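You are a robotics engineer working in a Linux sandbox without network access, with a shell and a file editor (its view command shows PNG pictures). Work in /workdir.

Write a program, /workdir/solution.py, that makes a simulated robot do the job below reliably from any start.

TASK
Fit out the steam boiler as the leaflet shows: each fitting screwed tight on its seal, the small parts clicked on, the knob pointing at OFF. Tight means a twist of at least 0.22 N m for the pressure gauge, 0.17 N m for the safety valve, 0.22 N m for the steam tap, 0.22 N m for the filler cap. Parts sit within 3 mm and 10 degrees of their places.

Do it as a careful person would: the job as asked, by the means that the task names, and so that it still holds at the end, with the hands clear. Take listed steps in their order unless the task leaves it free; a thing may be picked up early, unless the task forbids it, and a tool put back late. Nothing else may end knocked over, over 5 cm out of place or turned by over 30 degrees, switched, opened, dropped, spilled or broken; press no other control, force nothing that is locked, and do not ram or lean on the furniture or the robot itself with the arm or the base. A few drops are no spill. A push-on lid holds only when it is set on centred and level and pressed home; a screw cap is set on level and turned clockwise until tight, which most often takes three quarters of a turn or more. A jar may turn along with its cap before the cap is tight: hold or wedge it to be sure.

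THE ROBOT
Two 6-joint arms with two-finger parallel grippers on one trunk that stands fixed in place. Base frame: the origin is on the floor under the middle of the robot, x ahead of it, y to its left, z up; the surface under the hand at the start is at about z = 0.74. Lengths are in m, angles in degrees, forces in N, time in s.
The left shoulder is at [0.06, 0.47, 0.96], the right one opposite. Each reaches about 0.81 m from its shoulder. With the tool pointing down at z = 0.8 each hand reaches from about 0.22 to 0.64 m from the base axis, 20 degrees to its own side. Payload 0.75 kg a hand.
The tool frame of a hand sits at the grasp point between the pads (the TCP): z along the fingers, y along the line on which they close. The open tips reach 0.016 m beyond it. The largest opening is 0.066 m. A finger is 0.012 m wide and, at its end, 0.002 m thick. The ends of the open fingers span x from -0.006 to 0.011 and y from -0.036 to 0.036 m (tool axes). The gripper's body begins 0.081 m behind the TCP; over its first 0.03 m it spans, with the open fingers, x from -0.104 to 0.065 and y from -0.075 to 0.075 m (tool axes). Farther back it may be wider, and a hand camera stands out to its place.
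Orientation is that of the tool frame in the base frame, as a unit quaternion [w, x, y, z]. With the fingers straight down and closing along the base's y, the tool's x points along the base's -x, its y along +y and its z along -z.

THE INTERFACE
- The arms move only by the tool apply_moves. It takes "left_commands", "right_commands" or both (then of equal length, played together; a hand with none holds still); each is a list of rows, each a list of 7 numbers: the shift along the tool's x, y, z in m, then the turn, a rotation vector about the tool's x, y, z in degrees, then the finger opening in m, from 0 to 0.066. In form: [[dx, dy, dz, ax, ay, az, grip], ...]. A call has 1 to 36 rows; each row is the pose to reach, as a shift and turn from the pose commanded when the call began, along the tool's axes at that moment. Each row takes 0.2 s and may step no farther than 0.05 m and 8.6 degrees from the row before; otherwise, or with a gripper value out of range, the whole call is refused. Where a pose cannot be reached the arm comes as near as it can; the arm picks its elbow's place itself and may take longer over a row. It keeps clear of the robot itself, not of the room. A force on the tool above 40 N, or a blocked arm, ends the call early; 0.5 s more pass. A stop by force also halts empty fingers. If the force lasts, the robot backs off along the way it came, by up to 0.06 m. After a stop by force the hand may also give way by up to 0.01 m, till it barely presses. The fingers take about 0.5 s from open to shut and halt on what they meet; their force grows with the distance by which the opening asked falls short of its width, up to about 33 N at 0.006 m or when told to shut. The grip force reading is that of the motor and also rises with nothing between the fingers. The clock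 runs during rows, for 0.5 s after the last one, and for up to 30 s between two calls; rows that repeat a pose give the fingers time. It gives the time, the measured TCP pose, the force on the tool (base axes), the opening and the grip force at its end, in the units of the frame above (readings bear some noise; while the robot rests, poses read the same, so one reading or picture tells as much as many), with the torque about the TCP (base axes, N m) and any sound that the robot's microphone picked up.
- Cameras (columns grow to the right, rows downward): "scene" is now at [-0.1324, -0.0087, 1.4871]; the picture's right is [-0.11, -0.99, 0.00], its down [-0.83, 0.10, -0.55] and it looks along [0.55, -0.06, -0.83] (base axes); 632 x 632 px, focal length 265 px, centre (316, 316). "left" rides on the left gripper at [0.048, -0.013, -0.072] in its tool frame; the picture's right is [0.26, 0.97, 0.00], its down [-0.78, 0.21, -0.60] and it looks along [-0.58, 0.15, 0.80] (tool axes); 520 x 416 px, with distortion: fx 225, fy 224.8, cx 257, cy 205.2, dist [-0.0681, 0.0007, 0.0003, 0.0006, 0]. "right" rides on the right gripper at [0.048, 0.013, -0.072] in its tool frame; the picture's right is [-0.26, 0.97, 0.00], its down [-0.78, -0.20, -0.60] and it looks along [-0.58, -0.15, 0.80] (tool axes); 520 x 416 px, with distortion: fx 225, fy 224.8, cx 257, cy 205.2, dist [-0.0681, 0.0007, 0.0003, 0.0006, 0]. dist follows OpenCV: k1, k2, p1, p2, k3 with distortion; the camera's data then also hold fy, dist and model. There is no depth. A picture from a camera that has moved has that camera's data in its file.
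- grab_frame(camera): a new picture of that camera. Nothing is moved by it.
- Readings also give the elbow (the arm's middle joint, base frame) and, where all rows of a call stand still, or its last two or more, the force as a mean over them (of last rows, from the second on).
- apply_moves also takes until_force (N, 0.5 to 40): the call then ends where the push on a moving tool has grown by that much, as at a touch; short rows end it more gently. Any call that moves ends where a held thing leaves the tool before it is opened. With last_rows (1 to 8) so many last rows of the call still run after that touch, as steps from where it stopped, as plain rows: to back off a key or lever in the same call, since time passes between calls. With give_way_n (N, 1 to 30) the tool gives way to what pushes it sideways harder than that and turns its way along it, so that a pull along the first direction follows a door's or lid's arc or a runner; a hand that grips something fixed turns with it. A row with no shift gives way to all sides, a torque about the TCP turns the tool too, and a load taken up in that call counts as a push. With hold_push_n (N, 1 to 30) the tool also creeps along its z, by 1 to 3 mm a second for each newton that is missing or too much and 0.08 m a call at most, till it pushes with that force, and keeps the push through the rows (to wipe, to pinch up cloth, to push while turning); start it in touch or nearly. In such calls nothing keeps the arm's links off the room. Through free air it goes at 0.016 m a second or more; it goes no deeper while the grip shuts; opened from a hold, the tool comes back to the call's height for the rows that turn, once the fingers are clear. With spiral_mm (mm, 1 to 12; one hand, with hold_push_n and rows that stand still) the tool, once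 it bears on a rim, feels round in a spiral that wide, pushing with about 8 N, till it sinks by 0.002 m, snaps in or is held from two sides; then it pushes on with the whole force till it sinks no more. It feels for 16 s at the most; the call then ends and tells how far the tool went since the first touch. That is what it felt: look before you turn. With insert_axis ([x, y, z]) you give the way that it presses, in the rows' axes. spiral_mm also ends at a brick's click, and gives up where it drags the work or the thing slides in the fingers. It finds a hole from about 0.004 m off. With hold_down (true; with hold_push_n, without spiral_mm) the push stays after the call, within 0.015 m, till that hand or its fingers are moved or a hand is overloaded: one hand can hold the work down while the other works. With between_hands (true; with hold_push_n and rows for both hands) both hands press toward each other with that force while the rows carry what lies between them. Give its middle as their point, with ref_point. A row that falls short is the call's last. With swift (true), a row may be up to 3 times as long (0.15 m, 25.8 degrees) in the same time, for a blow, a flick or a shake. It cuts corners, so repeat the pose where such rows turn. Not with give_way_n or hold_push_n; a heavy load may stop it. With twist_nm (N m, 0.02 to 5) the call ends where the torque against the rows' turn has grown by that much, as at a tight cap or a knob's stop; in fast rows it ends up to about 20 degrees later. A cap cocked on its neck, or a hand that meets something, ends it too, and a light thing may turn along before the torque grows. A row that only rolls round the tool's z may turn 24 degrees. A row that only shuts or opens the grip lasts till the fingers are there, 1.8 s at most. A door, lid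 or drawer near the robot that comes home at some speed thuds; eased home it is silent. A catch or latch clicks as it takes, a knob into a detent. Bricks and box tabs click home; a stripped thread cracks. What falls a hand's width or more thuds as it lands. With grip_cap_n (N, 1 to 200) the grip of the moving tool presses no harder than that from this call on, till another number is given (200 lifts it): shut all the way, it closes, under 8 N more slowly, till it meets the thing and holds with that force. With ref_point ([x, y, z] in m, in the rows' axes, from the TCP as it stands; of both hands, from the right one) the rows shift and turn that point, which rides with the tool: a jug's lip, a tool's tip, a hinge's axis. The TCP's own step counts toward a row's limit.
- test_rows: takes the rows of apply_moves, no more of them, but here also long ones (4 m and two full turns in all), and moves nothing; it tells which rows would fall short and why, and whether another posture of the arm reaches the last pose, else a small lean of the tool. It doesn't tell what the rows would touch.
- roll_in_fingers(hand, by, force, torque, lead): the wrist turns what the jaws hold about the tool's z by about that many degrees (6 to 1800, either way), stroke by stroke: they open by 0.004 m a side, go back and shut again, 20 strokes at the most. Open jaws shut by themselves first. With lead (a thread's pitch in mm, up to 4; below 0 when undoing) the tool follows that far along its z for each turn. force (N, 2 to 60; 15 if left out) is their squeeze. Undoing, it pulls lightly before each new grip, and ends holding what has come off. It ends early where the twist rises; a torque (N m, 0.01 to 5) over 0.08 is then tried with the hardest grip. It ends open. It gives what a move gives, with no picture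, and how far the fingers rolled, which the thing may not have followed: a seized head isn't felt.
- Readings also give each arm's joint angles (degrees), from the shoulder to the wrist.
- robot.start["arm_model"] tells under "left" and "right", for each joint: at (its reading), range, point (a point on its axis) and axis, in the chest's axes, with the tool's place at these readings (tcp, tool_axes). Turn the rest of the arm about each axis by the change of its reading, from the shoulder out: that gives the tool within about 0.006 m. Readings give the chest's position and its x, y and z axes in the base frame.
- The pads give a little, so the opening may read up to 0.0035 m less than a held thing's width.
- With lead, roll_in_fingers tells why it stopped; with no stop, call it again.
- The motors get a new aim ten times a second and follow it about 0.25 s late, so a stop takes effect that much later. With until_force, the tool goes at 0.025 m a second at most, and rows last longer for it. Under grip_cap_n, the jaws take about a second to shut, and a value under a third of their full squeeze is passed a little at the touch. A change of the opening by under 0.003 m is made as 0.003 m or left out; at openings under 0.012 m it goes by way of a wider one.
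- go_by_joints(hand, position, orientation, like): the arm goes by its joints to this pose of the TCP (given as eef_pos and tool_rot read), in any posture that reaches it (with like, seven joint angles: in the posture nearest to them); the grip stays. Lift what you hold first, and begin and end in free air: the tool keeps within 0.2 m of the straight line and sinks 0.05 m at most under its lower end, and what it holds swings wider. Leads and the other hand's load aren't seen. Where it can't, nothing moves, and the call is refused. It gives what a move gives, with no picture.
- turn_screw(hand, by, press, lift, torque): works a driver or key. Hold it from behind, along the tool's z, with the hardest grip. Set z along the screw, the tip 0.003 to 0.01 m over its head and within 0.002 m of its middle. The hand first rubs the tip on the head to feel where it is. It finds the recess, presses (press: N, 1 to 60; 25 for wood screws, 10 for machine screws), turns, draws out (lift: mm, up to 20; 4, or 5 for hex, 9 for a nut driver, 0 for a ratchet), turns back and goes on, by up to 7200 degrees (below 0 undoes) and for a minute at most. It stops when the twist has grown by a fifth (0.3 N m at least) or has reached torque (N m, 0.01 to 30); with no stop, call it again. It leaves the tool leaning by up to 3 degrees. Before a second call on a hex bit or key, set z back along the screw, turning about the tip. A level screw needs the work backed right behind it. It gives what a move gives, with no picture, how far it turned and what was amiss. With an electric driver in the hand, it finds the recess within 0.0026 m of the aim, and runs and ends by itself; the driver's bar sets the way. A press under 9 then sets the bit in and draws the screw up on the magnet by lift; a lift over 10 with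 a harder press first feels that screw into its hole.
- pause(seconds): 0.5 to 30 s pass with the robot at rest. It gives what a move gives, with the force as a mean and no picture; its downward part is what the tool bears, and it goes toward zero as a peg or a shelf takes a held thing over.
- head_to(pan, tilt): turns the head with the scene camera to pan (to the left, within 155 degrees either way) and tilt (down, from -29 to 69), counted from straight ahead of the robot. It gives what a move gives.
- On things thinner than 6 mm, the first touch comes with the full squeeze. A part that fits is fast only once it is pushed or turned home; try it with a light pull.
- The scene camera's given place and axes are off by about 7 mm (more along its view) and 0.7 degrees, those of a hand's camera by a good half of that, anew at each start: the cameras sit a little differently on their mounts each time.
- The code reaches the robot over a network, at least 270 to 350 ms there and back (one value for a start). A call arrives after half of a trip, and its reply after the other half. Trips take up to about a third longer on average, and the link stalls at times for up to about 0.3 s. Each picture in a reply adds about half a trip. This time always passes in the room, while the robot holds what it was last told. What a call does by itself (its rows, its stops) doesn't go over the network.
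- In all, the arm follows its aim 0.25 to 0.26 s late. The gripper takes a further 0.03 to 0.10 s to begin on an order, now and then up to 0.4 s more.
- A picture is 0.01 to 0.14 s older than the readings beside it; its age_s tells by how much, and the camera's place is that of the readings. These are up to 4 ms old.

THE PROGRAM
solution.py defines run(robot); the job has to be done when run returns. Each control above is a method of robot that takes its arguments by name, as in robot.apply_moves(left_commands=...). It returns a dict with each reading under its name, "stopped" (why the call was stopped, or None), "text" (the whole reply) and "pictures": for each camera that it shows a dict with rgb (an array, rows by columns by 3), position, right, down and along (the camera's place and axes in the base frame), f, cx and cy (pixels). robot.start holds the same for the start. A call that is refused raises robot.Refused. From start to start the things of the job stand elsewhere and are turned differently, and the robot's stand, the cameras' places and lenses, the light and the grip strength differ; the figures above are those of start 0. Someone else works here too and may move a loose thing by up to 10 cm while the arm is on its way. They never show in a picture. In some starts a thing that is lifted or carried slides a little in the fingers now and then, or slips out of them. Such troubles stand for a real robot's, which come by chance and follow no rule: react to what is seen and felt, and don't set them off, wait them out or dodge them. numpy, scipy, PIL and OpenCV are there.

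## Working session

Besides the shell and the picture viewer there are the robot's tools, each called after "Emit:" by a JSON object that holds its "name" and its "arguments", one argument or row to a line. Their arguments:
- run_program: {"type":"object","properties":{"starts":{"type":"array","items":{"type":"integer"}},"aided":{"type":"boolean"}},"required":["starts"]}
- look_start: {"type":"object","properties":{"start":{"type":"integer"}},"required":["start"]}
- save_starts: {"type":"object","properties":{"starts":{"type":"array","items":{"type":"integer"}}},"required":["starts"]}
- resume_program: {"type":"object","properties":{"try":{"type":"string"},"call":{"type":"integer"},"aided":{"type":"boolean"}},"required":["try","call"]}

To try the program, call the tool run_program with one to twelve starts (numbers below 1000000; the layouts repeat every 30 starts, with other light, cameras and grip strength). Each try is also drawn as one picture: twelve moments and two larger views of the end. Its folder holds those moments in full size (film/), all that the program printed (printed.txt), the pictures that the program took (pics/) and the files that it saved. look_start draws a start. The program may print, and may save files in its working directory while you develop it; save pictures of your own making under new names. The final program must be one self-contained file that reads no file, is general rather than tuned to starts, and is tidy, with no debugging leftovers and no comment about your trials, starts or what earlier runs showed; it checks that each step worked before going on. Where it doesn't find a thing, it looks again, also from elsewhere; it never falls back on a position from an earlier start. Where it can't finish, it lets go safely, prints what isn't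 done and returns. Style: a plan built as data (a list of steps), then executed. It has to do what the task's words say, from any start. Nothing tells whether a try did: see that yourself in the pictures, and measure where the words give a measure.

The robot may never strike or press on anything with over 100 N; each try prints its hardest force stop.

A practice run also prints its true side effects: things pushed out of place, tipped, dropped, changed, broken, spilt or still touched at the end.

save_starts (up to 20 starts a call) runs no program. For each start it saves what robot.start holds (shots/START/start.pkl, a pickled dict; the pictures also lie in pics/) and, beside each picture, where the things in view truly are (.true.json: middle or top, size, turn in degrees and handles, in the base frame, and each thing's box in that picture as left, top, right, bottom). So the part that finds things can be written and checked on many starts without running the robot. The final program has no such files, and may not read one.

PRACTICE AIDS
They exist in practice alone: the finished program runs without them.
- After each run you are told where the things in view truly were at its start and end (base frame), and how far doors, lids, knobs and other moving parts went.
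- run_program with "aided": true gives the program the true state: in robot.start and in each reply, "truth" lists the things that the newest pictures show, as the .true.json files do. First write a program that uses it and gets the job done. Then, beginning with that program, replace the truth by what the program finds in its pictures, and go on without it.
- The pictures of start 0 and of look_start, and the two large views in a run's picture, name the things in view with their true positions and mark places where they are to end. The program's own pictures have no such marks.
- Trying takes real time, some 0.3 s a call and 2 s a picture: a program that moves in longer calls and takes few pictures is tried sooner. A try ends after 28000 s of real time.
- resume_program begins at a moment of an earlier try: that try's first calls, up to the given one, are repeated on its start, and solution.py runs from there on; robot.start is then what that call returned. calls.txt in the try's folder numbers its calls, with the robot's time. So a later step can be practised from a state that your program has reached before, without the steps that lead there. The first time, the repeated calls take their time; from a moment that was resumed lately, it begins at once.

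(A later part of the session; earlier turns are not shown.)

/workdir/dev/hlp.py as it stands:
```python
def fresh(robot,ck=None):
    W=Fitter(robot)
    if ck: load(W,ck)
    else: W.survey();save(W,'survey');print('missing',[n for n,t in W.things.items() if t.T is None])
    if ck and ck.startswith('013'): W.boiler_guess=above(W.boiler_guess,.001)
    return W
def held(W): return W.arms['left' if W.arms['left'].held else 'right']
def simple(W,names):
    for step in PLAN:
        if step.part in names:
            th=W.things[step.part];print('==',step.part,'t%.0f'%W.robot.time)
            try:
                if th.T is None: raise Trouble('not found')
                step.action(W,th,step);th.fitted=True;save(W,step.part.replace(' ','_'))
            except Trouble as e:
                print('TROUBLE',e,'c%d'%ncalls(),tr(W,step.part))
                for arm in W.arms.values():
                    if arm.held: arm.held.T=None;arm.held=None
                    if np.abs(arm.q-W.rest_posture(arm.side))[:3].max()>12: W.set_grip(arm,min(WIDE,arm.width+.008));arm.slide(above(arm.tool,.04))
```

Emit:
{"name": "run_program", "arguments": {
  "starts": [0,2,8],
  "aided": true
}}

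```text
start 0: the program ran to its end; ended at 397 s after 241 calls; force stops 0; side effects: none; picture: runs/063_start0/film.png
truly, at the start (base frame, m): blue seal middle [0.454, 0.379, 0.764], turned -118.0 degrees; red seal middle [0.421, 0.317, 0.764], turned -118.0 degrees; green seal middle [0.52, 0.344, 0.764], turned -118.0 degrees; black seal middle [0.487, 0.282, 0.764], turned -118.0 degrees; strainer middle [0.291, 0.23, 0.759], turned 105.0 degrees; pressure gauge middle [0.568, -0.437, 0.762], turned 49.0 degrees; safety valve middle [0.642, -0.297, 0.753], turned 118.0 degrees; steam tap middle [0.306, -0.402, 0.751], turned 27.0 degrees; filler cap middle [0.57, -0.311, 0.773], turned 96.0 degrees; red handwheel middle [0.374, -0.261, 0.748], turned -95.0 degrees; green lamp lens middle [0.317, -0.006, 0.748], turned -40.0 degrees; heat knob middle [0.69, -0.181, 0.75], turned -176.0 degrees; blue outlet stopper middle [0.388, -0.465, 0.75], turned -123.0 degrees; stopper stand middle [0.305, -0.205, 0.75], turned -90.0 degrees; seal board middle [0.473, 0.329, 0.754], turned -118.0 degrees
truly, at the end (base frame, m): blue seal middle [0.495, 0.106, 0.847], turned -42.0 degrees; red seal middle [0.495, 0.005, 0.859], turned 147.0 degrees; green seal middle [0.516, 0.347, 0.764], turned -118.0 degrees; black seal middle [0.404, 0.105, 0.847], turned -115.0 degrees; strainer middle [0.291, 0.23, 0.759], turned 105.0 degrees; pressure gauge middle [0.568, -0.437, 0.762], turned 49.0 degrees; safety valve middle [0.642, -0.297, 0.753], turned 118.0 degrees; steam tap middle [0.306, -0.402, 0.751], turned 27.0 degrees; filler cap middle [0.57, -0.311, 0.773], turned 96.0 degrees; red handwheel middle [0.374, -0.261, 0.748], turned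 -95.0 degrees; red lamp lens middle [0.598, 0.043, 0.748], turned 179.0 degrees; green lamp lens middle [0.317, -0.006, 0.748], turned -40.0 degrees; heat knob middle [0.69, -0.181, 0.75], turned -176.0 degrees; blue outlet stopper middle [0.388, -0.465, 0.75], turned -123.0 degrees; seal board middle [0.469, 0.331, 0.754], turned -118.0 degrees; leaflet middle [0.787, 0.07, 0.873], turned -85.0 degrees
 29 [-2.5  1.5 10.7] [ 12. -16.  26.] [0.495, 0.006, 0.859] y147.0 t25 
  press 32 [-2.6  1.3 10.4] [ 14. -18.  28.] [0.495, 0.005, 0.859] y147.0 t26 
 #27 boiler 0.64/0.00 [ 0.4  0.1  0.4 -0.   0.  -0.1]
 #28 inspect 0.63/0.93 red seal d=[-0.1 -1.   6.1 -1.1  0.3  2.7] tilt 0.7 (25)
  seat c185 [-0.2 -0.8 10.3] tilt 0.7 head -86 [0.495, 0.005, 0.859] y147.0 t25
TROUBLE the red seal is not down on its seat c185 [0.495, 0.005, 0.859] y147.0 t25
== blue seal t321
 plan blue seal c187 cost 0.2 left hold 0 final True tilts 15 15
 #29 confirm 0.79/1.02 blue seal d=[-4.1  2.5  0.9 -0.   0.1 -5.6] tilt 0.2 (0)
 #30 confirm 0.69/0.91 blue seal d=[ 0.2 -0.1 -0.6 -0.1  0.1  0.1] tilt 0.1 (0)
 #31 hand 0.72/0.95 blue seal d=[-0.1 -0.4 -0.3 -0.2  1.7 -0.4] tilt 2.2 (4)
 #32 hand 0.72/0.98 blue seal d=[-0.1  0.1  0.1 -1.1  0.2  0.2] tilt 1.1 (2)
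 #33 boiler 0.58/0.00 [-1.4  1.3 -0.   0.4  0.  -0.2]
 #34 hand 0.76/1.00 blue seal d=[ 0.  -0.  -0.1 -0.3  0.4  0.7] tilt 0.6 (2)
 #35 boiler 0.58/0.00 [-1.2  0.8 -0.4  0.2  0.  -0.1]
  peck c210 [0. 0.] err [-0.3  0.4  0.6  0.1  0.3  0.2] w 22.7 [0.494, 0.106, 0.865] y-42.0 t1 
 #36 boiler 0.56/0.00 [-0.9  0.7 -0.4  0.3 -0.3 -0.1]
 #37 inspect 0.79/1.03 blue seal d=[-0.5  0.4 -1.6  0.6  1.4 -0.7] tilt 2.0 (1)
  seat c213 [-1.   1.  20.5] tilt 2.1 head 74 [0.494, 0.106, 0.863] y-42.0 t1
 #38 boiler 0.43/0.00 [ 0.4  1.   1.4  0.1 -0.2  0.4]
 #39 boiler 0.50/0.00 [ 0.2  0.2 -0.4 -0.   0.2 -0. ]
  press 6 [-0.4 -0.1 16.6] [ 1. -2.  3.] [0.494, 0.106, 0.863] y-42.0 t1 
  press 10 [-1.   0.3 14.6] [-1.  1.  3.] [0.494, 0.106, 0.862] y-43.0 t14 
  press 14 [-0.6 -0.2 12.7] [-0. -0.  6.] [0.494, 0.106, 0.86] y-43.0 t15 
  press 18 [-1.4  0.9 11.5] [-8.  6.  7.] [0.495, 0.106, 0.859] y-43.0 t15 
  press 22 [-3.3  1.9  5.8] [ 5. -4. 11.] [0.495, 0.106, 0.854] y-43.0 t14 
  press 26 [-3.2  1.8  1.4] [ 13. -12.  18.] [0.495, 0.106, 0.849] y-43.0 t13 
  press 29 [-2.3  1.7  0.1] [-4.  6. 17.] [0.495, 0.106, 0.847] y-42.0 t0 
  press 32 [-2.1  1.6 -0.2] [ 14. -11.  29.] [0.495, 0.106, 0.847] y-42.0 t0 
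  press 34 [-2.1  1.7 -0.2] [ 8. -9. 28.] [0.495, 0.106, 0.847] y-42.0 t0 
  press 36 [-2.1  1.6 -0.3] [ 2. -1. 28.] [0.495, 0.106, 0.847] y-42.0 t0 
 #40 boiler 0.47/0.00 [ 2.1  0.7  2.4  0.2 -0.2 -0.1]
 #41 inspect 0.75/0.96 blue seal d=[ 1.7 -0.3 -0.1 -0.1 -0.7 -2.7] tilt 1.4 (0)
  seat c239 [-1.4  0.   2.1] tilt 1.5 head 72 [0.495, 0.106, 0.847] y-42.0 t0
TROUBLE the blue seal is not down on its seat c239 [0.495, 0.106, 0.847] y-42.0 t0

start 2: the program ran to its end; ended at 489 s after 269 calls; force stops 3, the hardest at 40 N; side effects: none; picture: runs/063_start2/film.png
truly, at the start (base frame, m): blue seal middle [0.54, 0.315, 0.764], turned -68.0 degrees; red seal middle [0.566, 0.25, 0.764], turned -68.0 degrees; green seal middle [0.61, 0.343, 0.764], turned -68.0 degrees; black seal middle [0.636, 0.278, 0.764], turned -68.0 degrees; strainer middle [0.333, 0.272, 0.759], turned -127.0 degrees; pressure gauge middle [0.337, -0.143, 0.762], turned 113.0 degrees; safety valve middle [0.58, -0.449, 0.763], turned -31.0 degrees; steam tap middle [0.666, -0.078, 0.751], turned -86.0 degrees; filler cap middle [0.606, -0.383, 0.773], turned -116.0 degrees; red handwheel middle [0.528, -0.553, 0.748], turned -112.0 degrees; red lamp lens middle [0.327, 0.062, 0.748], turned -59.0 degrees; green lamp lens middle [0.562, 0.145, 0.748], turned 55.0 degrees; heat knob middle [0.336, -0.434, 0.75], turned 135.0 degrees; blue outlet stopper middle [0.421, -0.275, 0.75], turned 83.0 degrees; stopper stand middle [0.355, -0.255, 0.75], turned -90.0 degrees; fitting board middle [0.577, -0.393, 0.75], turned -90.0 degrees
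truly, at the end (base frame, m): blue seal middle [0.545, 0.055, 0.859], turned -36.0 degrees; red seal middle [0.539, -0.047, 0.858], turned -113.0 degrees; green seal middle [0.545, -0.145, 0.853], turned -89.0 degrees; black seal middle [0.633, 0.279, 0.764], turned -71.0 degrees; strainer middle [0.333, 0.272, 0.759], turned -127.0 degrees; pressure gauge middle [0.337, -0.143, 0.762], turned 113.0 degrees; safety valve middle [0.58, -0.449, 0.763], turned -31.0 degrees; steam tap middle [0.666, -0.078, 0.751], turned -86.0 degrees; filler cap middle [0.606, -0.383, 0.773], turned -116.0 degrees; red handwheel middle [0.528, -0.553, 0.748], turned -112.0 degrees; red lamp lens middle [0.327, 0.062, 0.748], turned -59.0 degrees; green lamp lens middle [0.562, 0.145, 0.748], turned 55.0 degrees; heat knob middle [0.336, -0.434, 0.75], turned 135.0 degrees; blue outlet stopper middle [0.421, -0.275, 0.75], turned 83.0 degrees; leaflet middle [0.828, 0.015, 0.873], turned -93.0 degrees; seal board middle [0.588, 0.298, 0.754], turned -68.0 degrees
 y-134.0 t2
== blue seal t382
 plan blue seal c188 cost 0.8 left hold 0 final True tilts 30 30
 #29 confirm 0.81/1.06 blue seal d=[-1.2 -0.2  0.9 -0.  -0.   1.1] tilt 0.1 (0)
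 #30 confirm 0.80/1.04 blue seal d=[-0.2  0.2  0.5  0.   0.  -1. ] tilt 0.2 (0)
 #31 hand 0.77/1.01 blue seal d=[-0.1 -0.8 -0.5  0.3  0.4  0.4] tilt 1.1 (0)
 #32 hand 0.73/0.99 blue seal d=[ 0.   0.  -0.1 -0.1  0.3  0.1] tilt 0.4 (2)
 #33 boiler 0.46/0.00 [ 0.8  0.2  3.7  0.4 -0.6 -0. ]
 #34 hand 0.71/0.96 blue seal d=[-0.  -0.  -0.  -0.7 -0.   0.4] tilt 0.7 (2)
 #35 boiler 0.43/0.00 [ 0.5  0.   2.3  0.4 -0.4  0.1]
  peck c222 [0. 0.] err [-1.1 -1.1 -3.5 -0.3  0.3 -0.3] w 21.2 [0.544, 0.054, 0.863] y-38.0 t2 
 #36 hand 0.72/0.97 blue seal d=[-0.  -0.1 -0.1  1.6  1.2 -0.3] tilt 2.0 (2)
 #37 boiler 0.45/0.00 [ 0.9  0.3  2.4  0.3 -0.6 -0. ]
 #38 hand 0.74/1.01 blue seal d=[-0.  -0.   0.1  0.4  0.7 -0.3] tilt 0.9 (3)
 #39 boiler 0.43/0.00 [ 0.7 -0.1  2.2  0.3 -0.4  0.1]
  peck c238 [0. 0.] err [-0.3 -0.4  0.7  0.2  0.1  0. ] w 21.2 [0.545, 0.055, 0.867] y-37.0 t4 
 #40 boiler 0.45/0.00 [ 0.6 -0.   2.1  0.1 -0.5  0.1]
 #41 inspect 0.70/0.97 blue seal d=[ 0.1 -0.1 -3.5 -0.1 -0.6  0.5] tilt 1.0 (4)
  seat c241 [-0.1 -0.6 18.8] tilt 0.5 head 46 [0.545, 0.055, 0.863] y-37.0 t4
 #42 boiler 0.47/0.00 [ 0.8  0.1  2.5  0.3 -0.7  0.1]
 #43 boiler 0.44/0.00 [ 0.6  0.   2.2  0.4 -0.5 -0. ]
  press 6 [-0.  -1.3 13.5] [ 16. -12.   7.] [0.545, 0.055, 0.862] y-37.0 t4 
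  press 10 [-0.6 -0.5 11.6] [ 3. -2.  5.] [0.545, 0.055, 0.861] y-37.0 t17 
  press 14 [-1.1  0.  10.3] [ 9. -7. 11.] [0.544, 0.055, 0.86] y-36.0 t25 
  press 18 [-1.6  0.6 10. ] [-0. -1. 11.] [0.544, 0.055, 0.86] y-36.0 t25 
  press 22 [-1.5  0.6  9.9] [10. -8. 18.] [0.544, 0.055, 0.86] y-36.0 t25 
  press 26 [-1.5  0.8  9.6] [-0. -1. 19.] [0.544, 0.055, 0.859] y-36.0 t25 
  press 29 [-1.5  0.7  9.6] [ 9. -9. 21.] [0.544, 0.055, 0.859] y-36.0 t24 
  press 32 [-1.5  0.6  9.4] [11. -8. 25.] [0.544, 0.055, 0.859] y-36.0 t24 
!! 263 stopped in row 2 (left hand): the force on the tool passed its limit at 40 N (the readings
  press 34 [-1.5  0.5  9.6] [ 4. -3.  4.] [0.545, 0.055, 0.859] y-36.0 t23 ['stopped in row 2 (left hand): the force on the too']
 #44 boiler 0.45/0.00 [ 0.7  0.1  1.8  0.3 -0.6  0. ]
 #45 inspect 0.60/0.87 blue seal d=[-0.6  0.5  4.1  0.1 -0.7  1.9] tilt 1.1 (23)
  seat c267 [-1.2 -0.2  7. ] tilt 0.5 head 47 [0.545, 0.055, 0.859] y-36.0 t23
TROUBLE the blue seal is not down on its seat c267 [0.545, 0.055, 0.859] y-36.0 t23

start 8: the program ran to its end; ended at 394 s after 246 calls; force stops 0; side effects: none; picture: runs/063_start8/film.png
truly, at the start (base frame, m): blue seal middle [0.461, 0.338, 0.764], turned -113.0 degrees; red seal middle [0.434, 0.274, 0.764], turned -113.0 degrees; green seal middle [0.53, 0.309, 0.764], turned -113.0 degrees; black seal middle [0.503, 0.245, 0.764], turned -113.0 degrees; strainer middle [0.337, 0.265, 0.759], turned -64.0 degrees; pressure gauge middle [0.551, -0.24, 0.762], turned 22.0 degrees; safety valve middle [0.395, -0.407, 0.753], turned -116.0 degrees; steam tap middle [0.416, -0.492, 0.751], turned -12.0 degrees; filler cap middle [0.597, -0.401, 0.769], turned 41.0 degrees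; red handwheel middle [0.309, -0.34, 0.748], turned -155.0 degrees; red lamp lens middle [0.276, -0.067, 0.748], turned -156.0 degrees; green lamp lens middle [0.323, 0.325, 0.748], turned 58.0 degrees; heat knob middle [0.376, -0.296, 0.75], turned -114.0 degrees; blue outlet stopper middle [0.481, -0.502, 0.75], turned 137.0 degrees; seal board middle [0.484, 0.291, 0.754], turned -113.0 degrees; stopper stand middle [0.305, -0.255, 0.75], turned -90.0 degrees
truly, at the end (base frame, m): blue seal middle [0.495, 0.055, 0.856], turned -16.0 degrees; red seal middle [0.495, -0.045, 0.859], turned -39.0 degrees; green seal middle [0.527, 0.311, 0.764], turned -113.0 degrees; black seal middle [0.403, 0.055, 0.867], turned 128.0 degrees; strainer middle [0.337, 0.265, 0.759], turned -64.0 degrees; pressure gauge middle [0.551, -0.24, 0.762], turned 22.0 degrees; safety valve middle [0.395, -0.407, 0.753], turned -116.0 degrees; steam tap middle [0.416, -0.492, 0.751], turned -12.0 degrees; filler cap middle [0.597, -0.401, 0.769], turned 41.0 degrees; red handwheel middle [0.309, -0.34, 0.748], turned -155.0 degrees; red lamp lens middle [0.276, -0.067, 0.748], turned -156.0 degrees; green lamp lens middle [0.323, 0.325, 0.748], turned 58.0 degrees; heat knob middle [0.376, -0.296, 0.75], turned -114.0 degrees; blue outlet stopper middle [0.481, -0.502, 0.75], turned 137.0 degrees; seal board middle [0.481, 0.292, 0.754], turned -113.0 degrees; leaflet middle [0.736, -0.114, 0.873], turned -96.0 degrees
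 11.5] [10.  8. 21.] [0.495, -0.045, 0.859] y-39.0 t22 
  press 32 [-0.6 -0.3 11.4] [19. 18. 28.] [0.495, -0.045, 0.859] y-39.0 t22 
 #29 boiler 0.57/0.00 [-0.1 -0.4  0.   0.3 -0.4  0.1]
 #30 inspect 0.57/0.82 red seal d=[ 0.1 -0.2 10.4  4.9 -6.6 -0.3] tilt 8.4 (22)
  seat c182 [ 0.9  0.2 15. ] tilt 7.9 head 92 [0.495, -0.045, 0.859] y-39.0 t22
TROUBLE the red seal is not down on its seat c182 [0.495, -0.045, 0.859] y-39.0 t22
== blue seal t312
 plan blue seal c184 cost 0.4 left hold 0 final True tilts 22 23
 #31 confirm 0.78/1.00 blue seal d=[-2.9  2.4 -1.1  0.  -0.  -0.9] tilt 0.1 (0)
 #32 confirm 0.80/1.00 blue seal d=[-0.2 -0.3 -0.2  0.   0.   0.2] tilt 0.1 (0)
 #33 hand 0.77/1.00 blue seal d=[-0.2 -0.2 -1.1 -0.4  0.8 -0.4] tilt 1.1 (0)
 #34 hand 0.77/1.04 blue seal d=[ 0.1  0.  -0.1  0.1 -0.4 -0.4] tilt 0.9 (0)
 #35 boiler 0.62/0.00 [-0.2  0.2  0.5  0.1 -0.   0. ]
 #36 hand 0.77/1.04 blue seal d=[ 0.  -0.1 -0.  -0.3  0.1 -0.9] tilt 0.1 (1)
 #37 boiler 0.64/0.00 [-0.6  0.3 -0.4  0.2 -0.2  0.1]
  peck c210 [0. 0.] err [-0.2  0.3  0.6  0.  -0.3  0. ] w 21.6 [0.494, 0.055, 0.865] y-15.0 t1 
 #38 boiler 0.59/0.00 [-0.6  0.9 -1.1  0.4 -0.6  0.1]
 #39 inspect 0.81/1.07 blue seal d=[-0.6  0.5 -2.8  1.   0.9 -2.9] tilt 1.3 (1)
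  seat c213 [-0.7  0.3 20. ] tilt 1.3 head 102 [0.494, 0.056, 0.863] y-15.0 t1
 #40 boiler 0.60/0.00 [-0.   0.3  0.6  0.2 -0.6  0.1]
 #41 boiler 0.64/0.00 [-0.6  0.4 -0.2  0.2 -0.3  0.1]
  press 6 [-0.1 -0.9 15.1] [ 13. -13.   7.] [0.494, 0.056, 0.862] y-15.0 t1 
  press 10 [-0.6 -0.6 13.3] [ 15. -15.   9.] [0.494, 0.056, 0.86] y-14.0 t20 
  press 14 [-0.9 -0.  12.7] [-5.  6.  6.] [0.494, 0.055, 0.86] y-14.0 t23 
  press 18 [-0.8  0.6 11.6] [ 17. -16.  15.] [0.495, 0.055, 0.859] y-14.0 t23 
  press 22 [-1.   0.7 11.4] [ 6. -5. 16.] [0.495, 0.055, 0.859] y-14.0 t22 
  press 26 [-1.8  0.9 10.7] [-6.  6. 15.] [0.495, 0.055, 0.859] y-14.0 t22 
  press 29 [-1.6  1.  10.3] [ 15. -16.  27.] [0.495, 0.055, 0.859] y-14.0 t21 
  press 32 [-1.5  1.1 10.2] [ 12. -11.  23.] [0.495, 0.055, 0.858] y-15.0 t20 
  press 34 [-2.1  1.2  9.6] [ 7. -5. 24.] [0.495, 0.055, 0.858] y-15.0 t19 
  press 36 [-2.5  1.9  8.9] [-5.  5. 21.] [0.495, 0.055, 0.857] y-15.0 t19 
 #42 boiler 0.63/0.00 [-0.2  0.8  0.   0.3 -0.7  0.2]
 #43 inspect 0.63/0.85 blue seal d=[ 0.7  0.3  8.7 -3.4 -4.2 -1.1] tilt 4.0 (19)
  seat c244 [ 0.5 -0.4 13.3] tilt 3.7 head 101 [0.495, 0.055, 0.856] y-16.0 t19
TROUBLE the blue seal is not down on its seat c244 [0.495, 0.055, 0.856] y-16.0 t19
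```

```bash
cd /workdir && wc -l src/*.py dev/rec.py dev/hlp.py && cat src/a_geometry.py src/b_arm.py
```

```text
  103 src/a_geometry.py
  210 src/b_arm.py
  129 src/c_space.py
  131 src/d_solids.py
  210 src/e_vision.py
  172 src/f_things.py
  306 src/g_world.py
   79 src/h_moves.py
  109 src/i_grasps.py
  146 src/j_hands.py
  145 src/k_mates.py
   23 src/l_plan.py
   71 dev/rec.py
   19 dev/hlp.py
 1853 total
from collections import namedtuple
from functools import cached_property

import cv2
import numpy as np
from scipy.spatial import ConvexHull
from scipy.spatial.transform import Rotation

# ---------------------------------------------------------------------------- rigid geometry
# Poses are 4x4 matrices, lengths are in metres and angles in degrees.

MM = 0.001
UP = np.array([0.0, 0.0, 1.0])
norm = np.linalg.norm


def unit(v):
    return np.asarray(v, float) / np.maximum(norm(v, axis=-1, keepdims=True), 1e-12)


def ramp(value, low, high):
    return np.clip((value - low) / (high - low), 0, 1)


def turn(vector):
    return Rotation.from_rotvec(np.radians(vector)).as_matrix()


def turn_of(R):
    return Rotation.from_matrix(R).as_rotvec(degrees=True)


def pose(p=(0, 0, 0), R=None):
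    T = np.eye(4)
    T[:3, 3] = p
    if R is not None:
        T[:3, :3] = R
    return T


def identities(shape):
    return np.tile(np.eye(4), shape + (1, 1))


def rot(axis, angle):
    """The turn about the axis 'x', 'y' or 'z'; an array of angles gives an array of poses."""
    i, j = {'x': (1, 2), 'y': (2, 0), 'z': (0, 1)}[axis]
    T = identities(np.shape(angle))
    T[..., i, i] = T[..., j, j] = np.cos(np.radians(angle))
    T[..., j, i] = np.sin(np.radians(angle))
    T[..., i, j] = -T[..., j, i]
    return T


def shift(x=0.0, y=0.0, z=0.0):
    T = identities(np.broadcast(x, y, z).shape)
    T[..., 0, 3], T[..., 1, 3], T[..., 2, 3] = x, y, z
    return T


def inverse(T):
    return np.linalg.inv(T)


def apply(T, points):
    points = np.asarray(points, float)
    if points.ndim == 1:
        return T[..., :3, :3] @ points + T[..., :3, 3]
    return points @ np.swapaxes(T[..., :3, :3], -1, -2) + T[..., None, :3, 3]


def nudge(T, x, centre=None):
    """T shifted by x[:3] and turned by x[3:] about a centre, all in the outer frame."""
    x = np.asarray(x, float)
    centre = T[:3, 3] if centre is None else centre
    move = identities(x.shape[:-1])
    move[..., :3, :3] = turn(x[..., 3:6])
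    move[..., :3, 3] = centre + x[..., :3] - move[..., :3, :3] @ centre
    return move @ T


def gap(A, B):
    """The nudge that takes pose B to pose A."""
    return np.r_[A[:3, 3] - B[:3, 3], turn_of(A[:3, :3] @ B[:3, :3].T)]


def between(A, B, step=0.006, swing=3.0):
    """Poses along the straight way from A to B, both included."""
    x = gap(B, A)
    count = int(max(norm(x[:3]) / step, norm(x[3:]) / swing)) + 2
    return nudge(A, np.linspace(0, 1, count)[:, None] * x)


def wrap(angle, period=360.0):
    return (angle + period / 2) % period - period / 2


def heading(v):
    return np.degrees(np.arctan2(v[..., 1], v[..., 0]))


def angle_between(a, b):
    return np.degrees(np.arccos(np.clip((unit(a) * unit(b)).sum(-1), -1, 1)))


# ---------------------------------------------------------------------------- the arms
# Joints: waist, shoulder, elbow, forearm roll, wrist pitch, wrist roll.

SIDES = ('left', 'right')
SIGN = {'left': 1, 'right': -1}
SHOULDER = {side: np.array([0.06, 0.47 * SIGN[side], 0.96]) for side in SIDES}
UPPER_ARM, CRANK, FOREARM, HAND = np.hypot(0.3, 0.06), np.degrees(np.arctan2(0.06, 0.3)), 0.3, 0.2
LOWEST = np.array([-110, -70, 34, -160, 15, -168.0])
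HIGHEST = np.array([110, 64, 165, 160, 119, 168.0])
STIFFNESS = np.array([120, 290, 290, 58, 130, 20.0])  # N m per radian
WIDE = 0.066
TIP = np.array([0.0043, 0.0, 0.016])

class Trouble(Exception):
    """A step went otherwise than planned."""


def forward(side, q):
    """The tool pose at joint angles q."""
    q = np.moveaxis(np.asarray(q, float), -1, 0)
    return (shift(*SHOULDER[side]) @ rot('z', q[0]) @ rot('y', q[1]) @ shift(0.06, 0, 0.3) @ rot('y', q[2])
            @ shift(z=FOREARM) @ rot('z', q[3]) @ rot('y', q[4]) @ rot('z', q[5]) @ shift(z=HAND))


def solve(side, T):
    """The joint angles for tool pose T, with the elbow up and the wrist bent down."""
    wrist = T[..., :3, 3] - HAND * T[..., :3, 2] - SHOULDER[side]
    cosine = ((wrist ** 2).sum(-1) - UPPER_ARM ** 2 - FOREARM ** 2) / (2 * UPPER_ARM * FOREARM)
    bend = np.arccos(np.clip(cosine, -1, 1))
    pitch = np.arctan2(norm(wrist[..., :2], axis=-1), wrist[..., 2]) \
        - np.arctan2(FOREARM * np.sin(bend), UPPER_ARM + FOREARM * np.cos(bend))
    waist, shoulder, elbow = heading(wrist), np.degrees(pitch) - CRANK, np.degrees(bend) + CRANK
    M = rot('y', -shoulder - elbow) @ rot('z', -waist) @ T
    return np.stack([waist, shoulder, elbow, heading(M[..., :2, 2]), angle_between(M[..., :3, 2], UP),
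                     heading(M[..., 2, :2] * [-1, 1])], -1)


def slack(q):
    """Degrees left to the nearest working limit of a joint; negative beyond one."""
    return np.minimum(q - LOWEST, HIGHEST - q).min(-1)


def jacobian(side, q, point):
    """How a point on the tool shifts, and the tool turns, for a degree of each joint."""
    T = forward(side, np.vstack([q, q + 0.01 * np.eye(6)])) @ pose(point)
    return np.stack([gap(moved, T[0]) * 100 for moved in T[1:]], 1)


def nominal_mount(side):
    s = SIGN[side]
    axes = np.array([[0.2572 * s, 0.9663, 0], [-0.7755, 0.2064 * s, -0.5966], [-0.5765, 0.1534 * s, 0.8026]])
    return pose([0.048, -0.013 * s, -0.072], Rotation.from_matrix(axes.T).as_matrix())


def servo_model(q):
    """How far each joint sags from its aim, and how far friction makes it trail."""
    _, shoulder, elbow, roll, pitch, _ = np.moveaxis(np.radians(q), -1, 0)
    sine, cosine = np.sin(shoulder + elbow), np.cos(shoulder + elbow)
    upper, fore, one = 0.06 * np.cos(shoulder) + 0.3 * np.sin(shoulder), 0.3 * sine, np.ones(np.shape(roll))
    hand = HAND * (sine * np.cos(pitch) + cosine * np.sin(pitch) * np.cos(roll))
    sag = [0 * one, 0.03 + 3.83 * upper + 2.31 * fore + 1.71 * hand, -0.35 + 2.43 * fore + 0.19 * hand,
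           -2.7 * HAND * sine * np.sin(pitch) * np.sin(roll), 1.2 * hand, 0 * one]
    friction = [0.12 * one, 0.5 + 1.46 * upper + 1.36 * fore + 0.51 * hand, 0.05 + 1.68 * fore - 1.92 * hand,
                0.2 * one, 0.3 * one, 0.25 * one]
    return np.stack(sag, -1), np.stack(friction, -1)


class Arm:
    """One arm: what it was told, what it reads, and where it truly is."""

    def __init__(self, robot, side):
        self.robot, self.side = robot, side
        self.offset = np.zeros(6)
        self.mount, self.stand = nominal_mount(side), np.eye(4)
        self.aim, self.in_step = None, False
        self.lean = np.zeros(6)
        self.grip = WIDE
        self.held = self.hold = self.in_hand = None
        self.take_reading(robot.start)

    def take_reading(self, reply):
        w, x, y, z = reply[self.side + '_tool_rot']
        read = pose(reply[self.side + '_eef_pos'], Rotation.from_quat([x, y, z, w]).as_matrix())
        self.read = solve(self.side, read)
        self.width = reply[self.side + '_gripper_width']
        self.squeeze = reply[self.side + '_grasp_force']
        self.force = np.array(reply[self.side + '_contact_force'])
        self.reply = reply

    @property
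    def q(self):
        return self.read + self.offset

    @property
    def tool(self):
        return self.tool_at(self.q)

    def tool_at(self, q):
        return self.stand @ forward(self.side, q)

    def joints_for(self, T):
        return solve(self.side, inverse(self.stand) @ T)

    def jump(self, q):
        """Goes by the joints through free air, which also makes the commanded pose known."""
        aim = q - self.offset - servo_model(q)[0]
        T = forward(self.side, aim)
        x, y, z, w = Rotation.from_matrix(T[:3, :3]).as_quat()
        like = np.insert(aim * [-SIGN[self.side], 1, 1, -SIGN[self.side], 1, -SIGN[self.side]], 2, 0)
        self.take_reading(self.robot.go_by_joints(hand=self.side, position=T[:3, 3].tolist(),
                                                  orientation=[w, x, y, z], like=like.tolist()))
        self.aim, self.in_step, self.lean = aim, True, np.zeros(6)

    def command(self, aims, pace=1.0, wait=0, **options):
        """Plays a path of commanded joint angles; pace is the share of the top speed."""
        aims = np.vstack([self.aim, aims])
        T = forward(self.side, aims)
        swing = Rotation.from_matrix(np.swapaxes(T[:-1, :3, :3], 1, 2) @ T[1:, :3, :3]).magnitude()
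        lengths = np.maximum.reduce([norm(np.diff(T[:, :3, 3], axis=0), axis=1) / 0.042, np.degrees(swing) / 7.6,
                                     np.abs(np.diff(aims, axis=0)).max(1) / 10]) / pace
        clock = np.r_[0, np.cumsum(lengths + 1e-9)]
        ticks = np.linspace(0, clock[-1], int(clock[-1]) + 2)[1:]
        aims = np.stack([np.interp(ticks, clock, joint) for joint in aims.T], 1)
        aims = np.vstack([aims, np.tile(aims[-1], (wait, 1))])
        while len(aims):
            steps = inverse(forward(self.side, self.aim)) @ forward(self.side, aims[:36])
            turns = turn_of(steps[:, :3, :3])
            count = 1 + int(np.cumprod(norm(np.diff(turns, axis=0), axis=1) < 8.5).sum())
            rows = np.c_[steps[:, :3, 3], turns, np.full(len(steps), self.grip)][:count]
            lead = self.aim - self.read
            reply = self.robot.apply_moves(**{self.side + '_commands': rows.tolist()}, **options)
            self.take_reading(reply)
            self.aim, aims = aims[count - 1], aims[count:]
            if reply['stopped'] or 'out of reach' in reply['text']:
                self.aim, self.in_step = self.read + (0 if reply['stopped'] else np.clip(lead, -1, 1)), False
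                return False
        return True

    def follow(self, path, **options):
        """Leads the joints along a path of true angles, allowing for their sag and friction."""
        path = np.vstack([self.q, path])
        leans = [self.lean]
        for step in np.diff(path, axis=0):
            leans.append(np.clip(leans[-1] + step / 0.2, -1, 1))
        sag, friction = servo_model(path)
        aims = path - self.offset - sag + 0.85 * friction * leans
        aims += (self.aim - aims[0]) * np.exp(-norm(path - path[0], axis=1, keepdims=True) / 40)
        self.lean = leans[-1]
        return self.command(aims[1:], **options)

    def slide(self, T, **options):
        """Moves the tool along a straight line."""
        path = self.joints_for(between(self.tool, T)[1:])
        if slack(path).min() < -5:
            raise Trouble('the arm cannot reach that far')
        return self.follow(path, **options)

    def nudge(self, x, point, **options):
        """Shifts and turns the commanded pose by x about a point that rides on the tool."""
        aim = self.tool_at(self.aim)
        return self.command(self.joints_for(between(aim, nudge(aim, x, apply(aim, point)))[1:]), **options)

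    def yielding(self, point, force):
        """The degrees by which the joints' aims must lead for a point on the tool to push with this force."""
        return np.degrees(np.degrees(jacobian(self.side, self.q, point)[:3]).T @ force / STIFFNESS)

    def bear(self, T, point, force):
        """Aims at T, and beyond it by as much as makes a point on the tool push down with this force."""
        q = self.joints_for(T)
        return self.command([q - self.offset - servo_model(q)[0] + self.yielding(point, -UP * force)], pace=0.1)

    def relax(self):
        """Makes the arm carry just its own weight where it is."""
        self.lean = np.zeros(6)
        self.command([self.read - servo_model(self.q)[0]], pace=0.3)

    def step_down(self, error, drop, point):
        """Sinks by a small step, which keeps the sticking shoulder sliding one way, and takes out most of
        what a point on the tool is off sideways."""
        aim = self.tool_at(self.aim)
        step = error * [0.6, 0.6, 0, 0.4, 0.4, 0.4] - drop * np.eye(6)[2]
        aim = self.joints_for(nudge(aim, step, apply(aim, point)))
        if drop > 0 and aim[1] > self.aim[1]:
            sag, friction = servo_model(self.q)
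            aim[1] += max(0, (self.read - sag + 0.85 * friction - self.aim)[1])
            self.lean[1] = 1
        if not self.command([aim]):
            raise Trouble(f'the {self.side} arm was stopped')

    def error(self, T, point):
        return gap(T @ pose(point), self.tool @ pose(point))

    def home_in(self, T, point, across=0.6 * MM, tries=10):
        """Comes down on T till a point on the tool is no farther off sideways than that."""
        for _ in range(tries):
            error = self.error(T, point)
            if error[2] > -1.0 * MM and norm(error[:2]) < across:
                return True
            self.step_down(error, np.clip(-0.65 * error[2], 0, (6 if error[2] < -0.012 else 3.5) * MM), point)
        return False

    def sink(self, T, point, patience=3):
        """Sinks toward T till it is there or bears lightly on something; returns the height left."""
        heights = [-self.error(T, point)[2]]
        while heights[-1] > 0.5 * MM and (len(heights) <= patience or heights[-1 - patience] - heights[-1] > 1.5 * MM):
            self.step_down(self.error(T, point), 2.5 * MM, point)
            heights.append(-self.error(T, point)[2])
        return heights[-1]
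```

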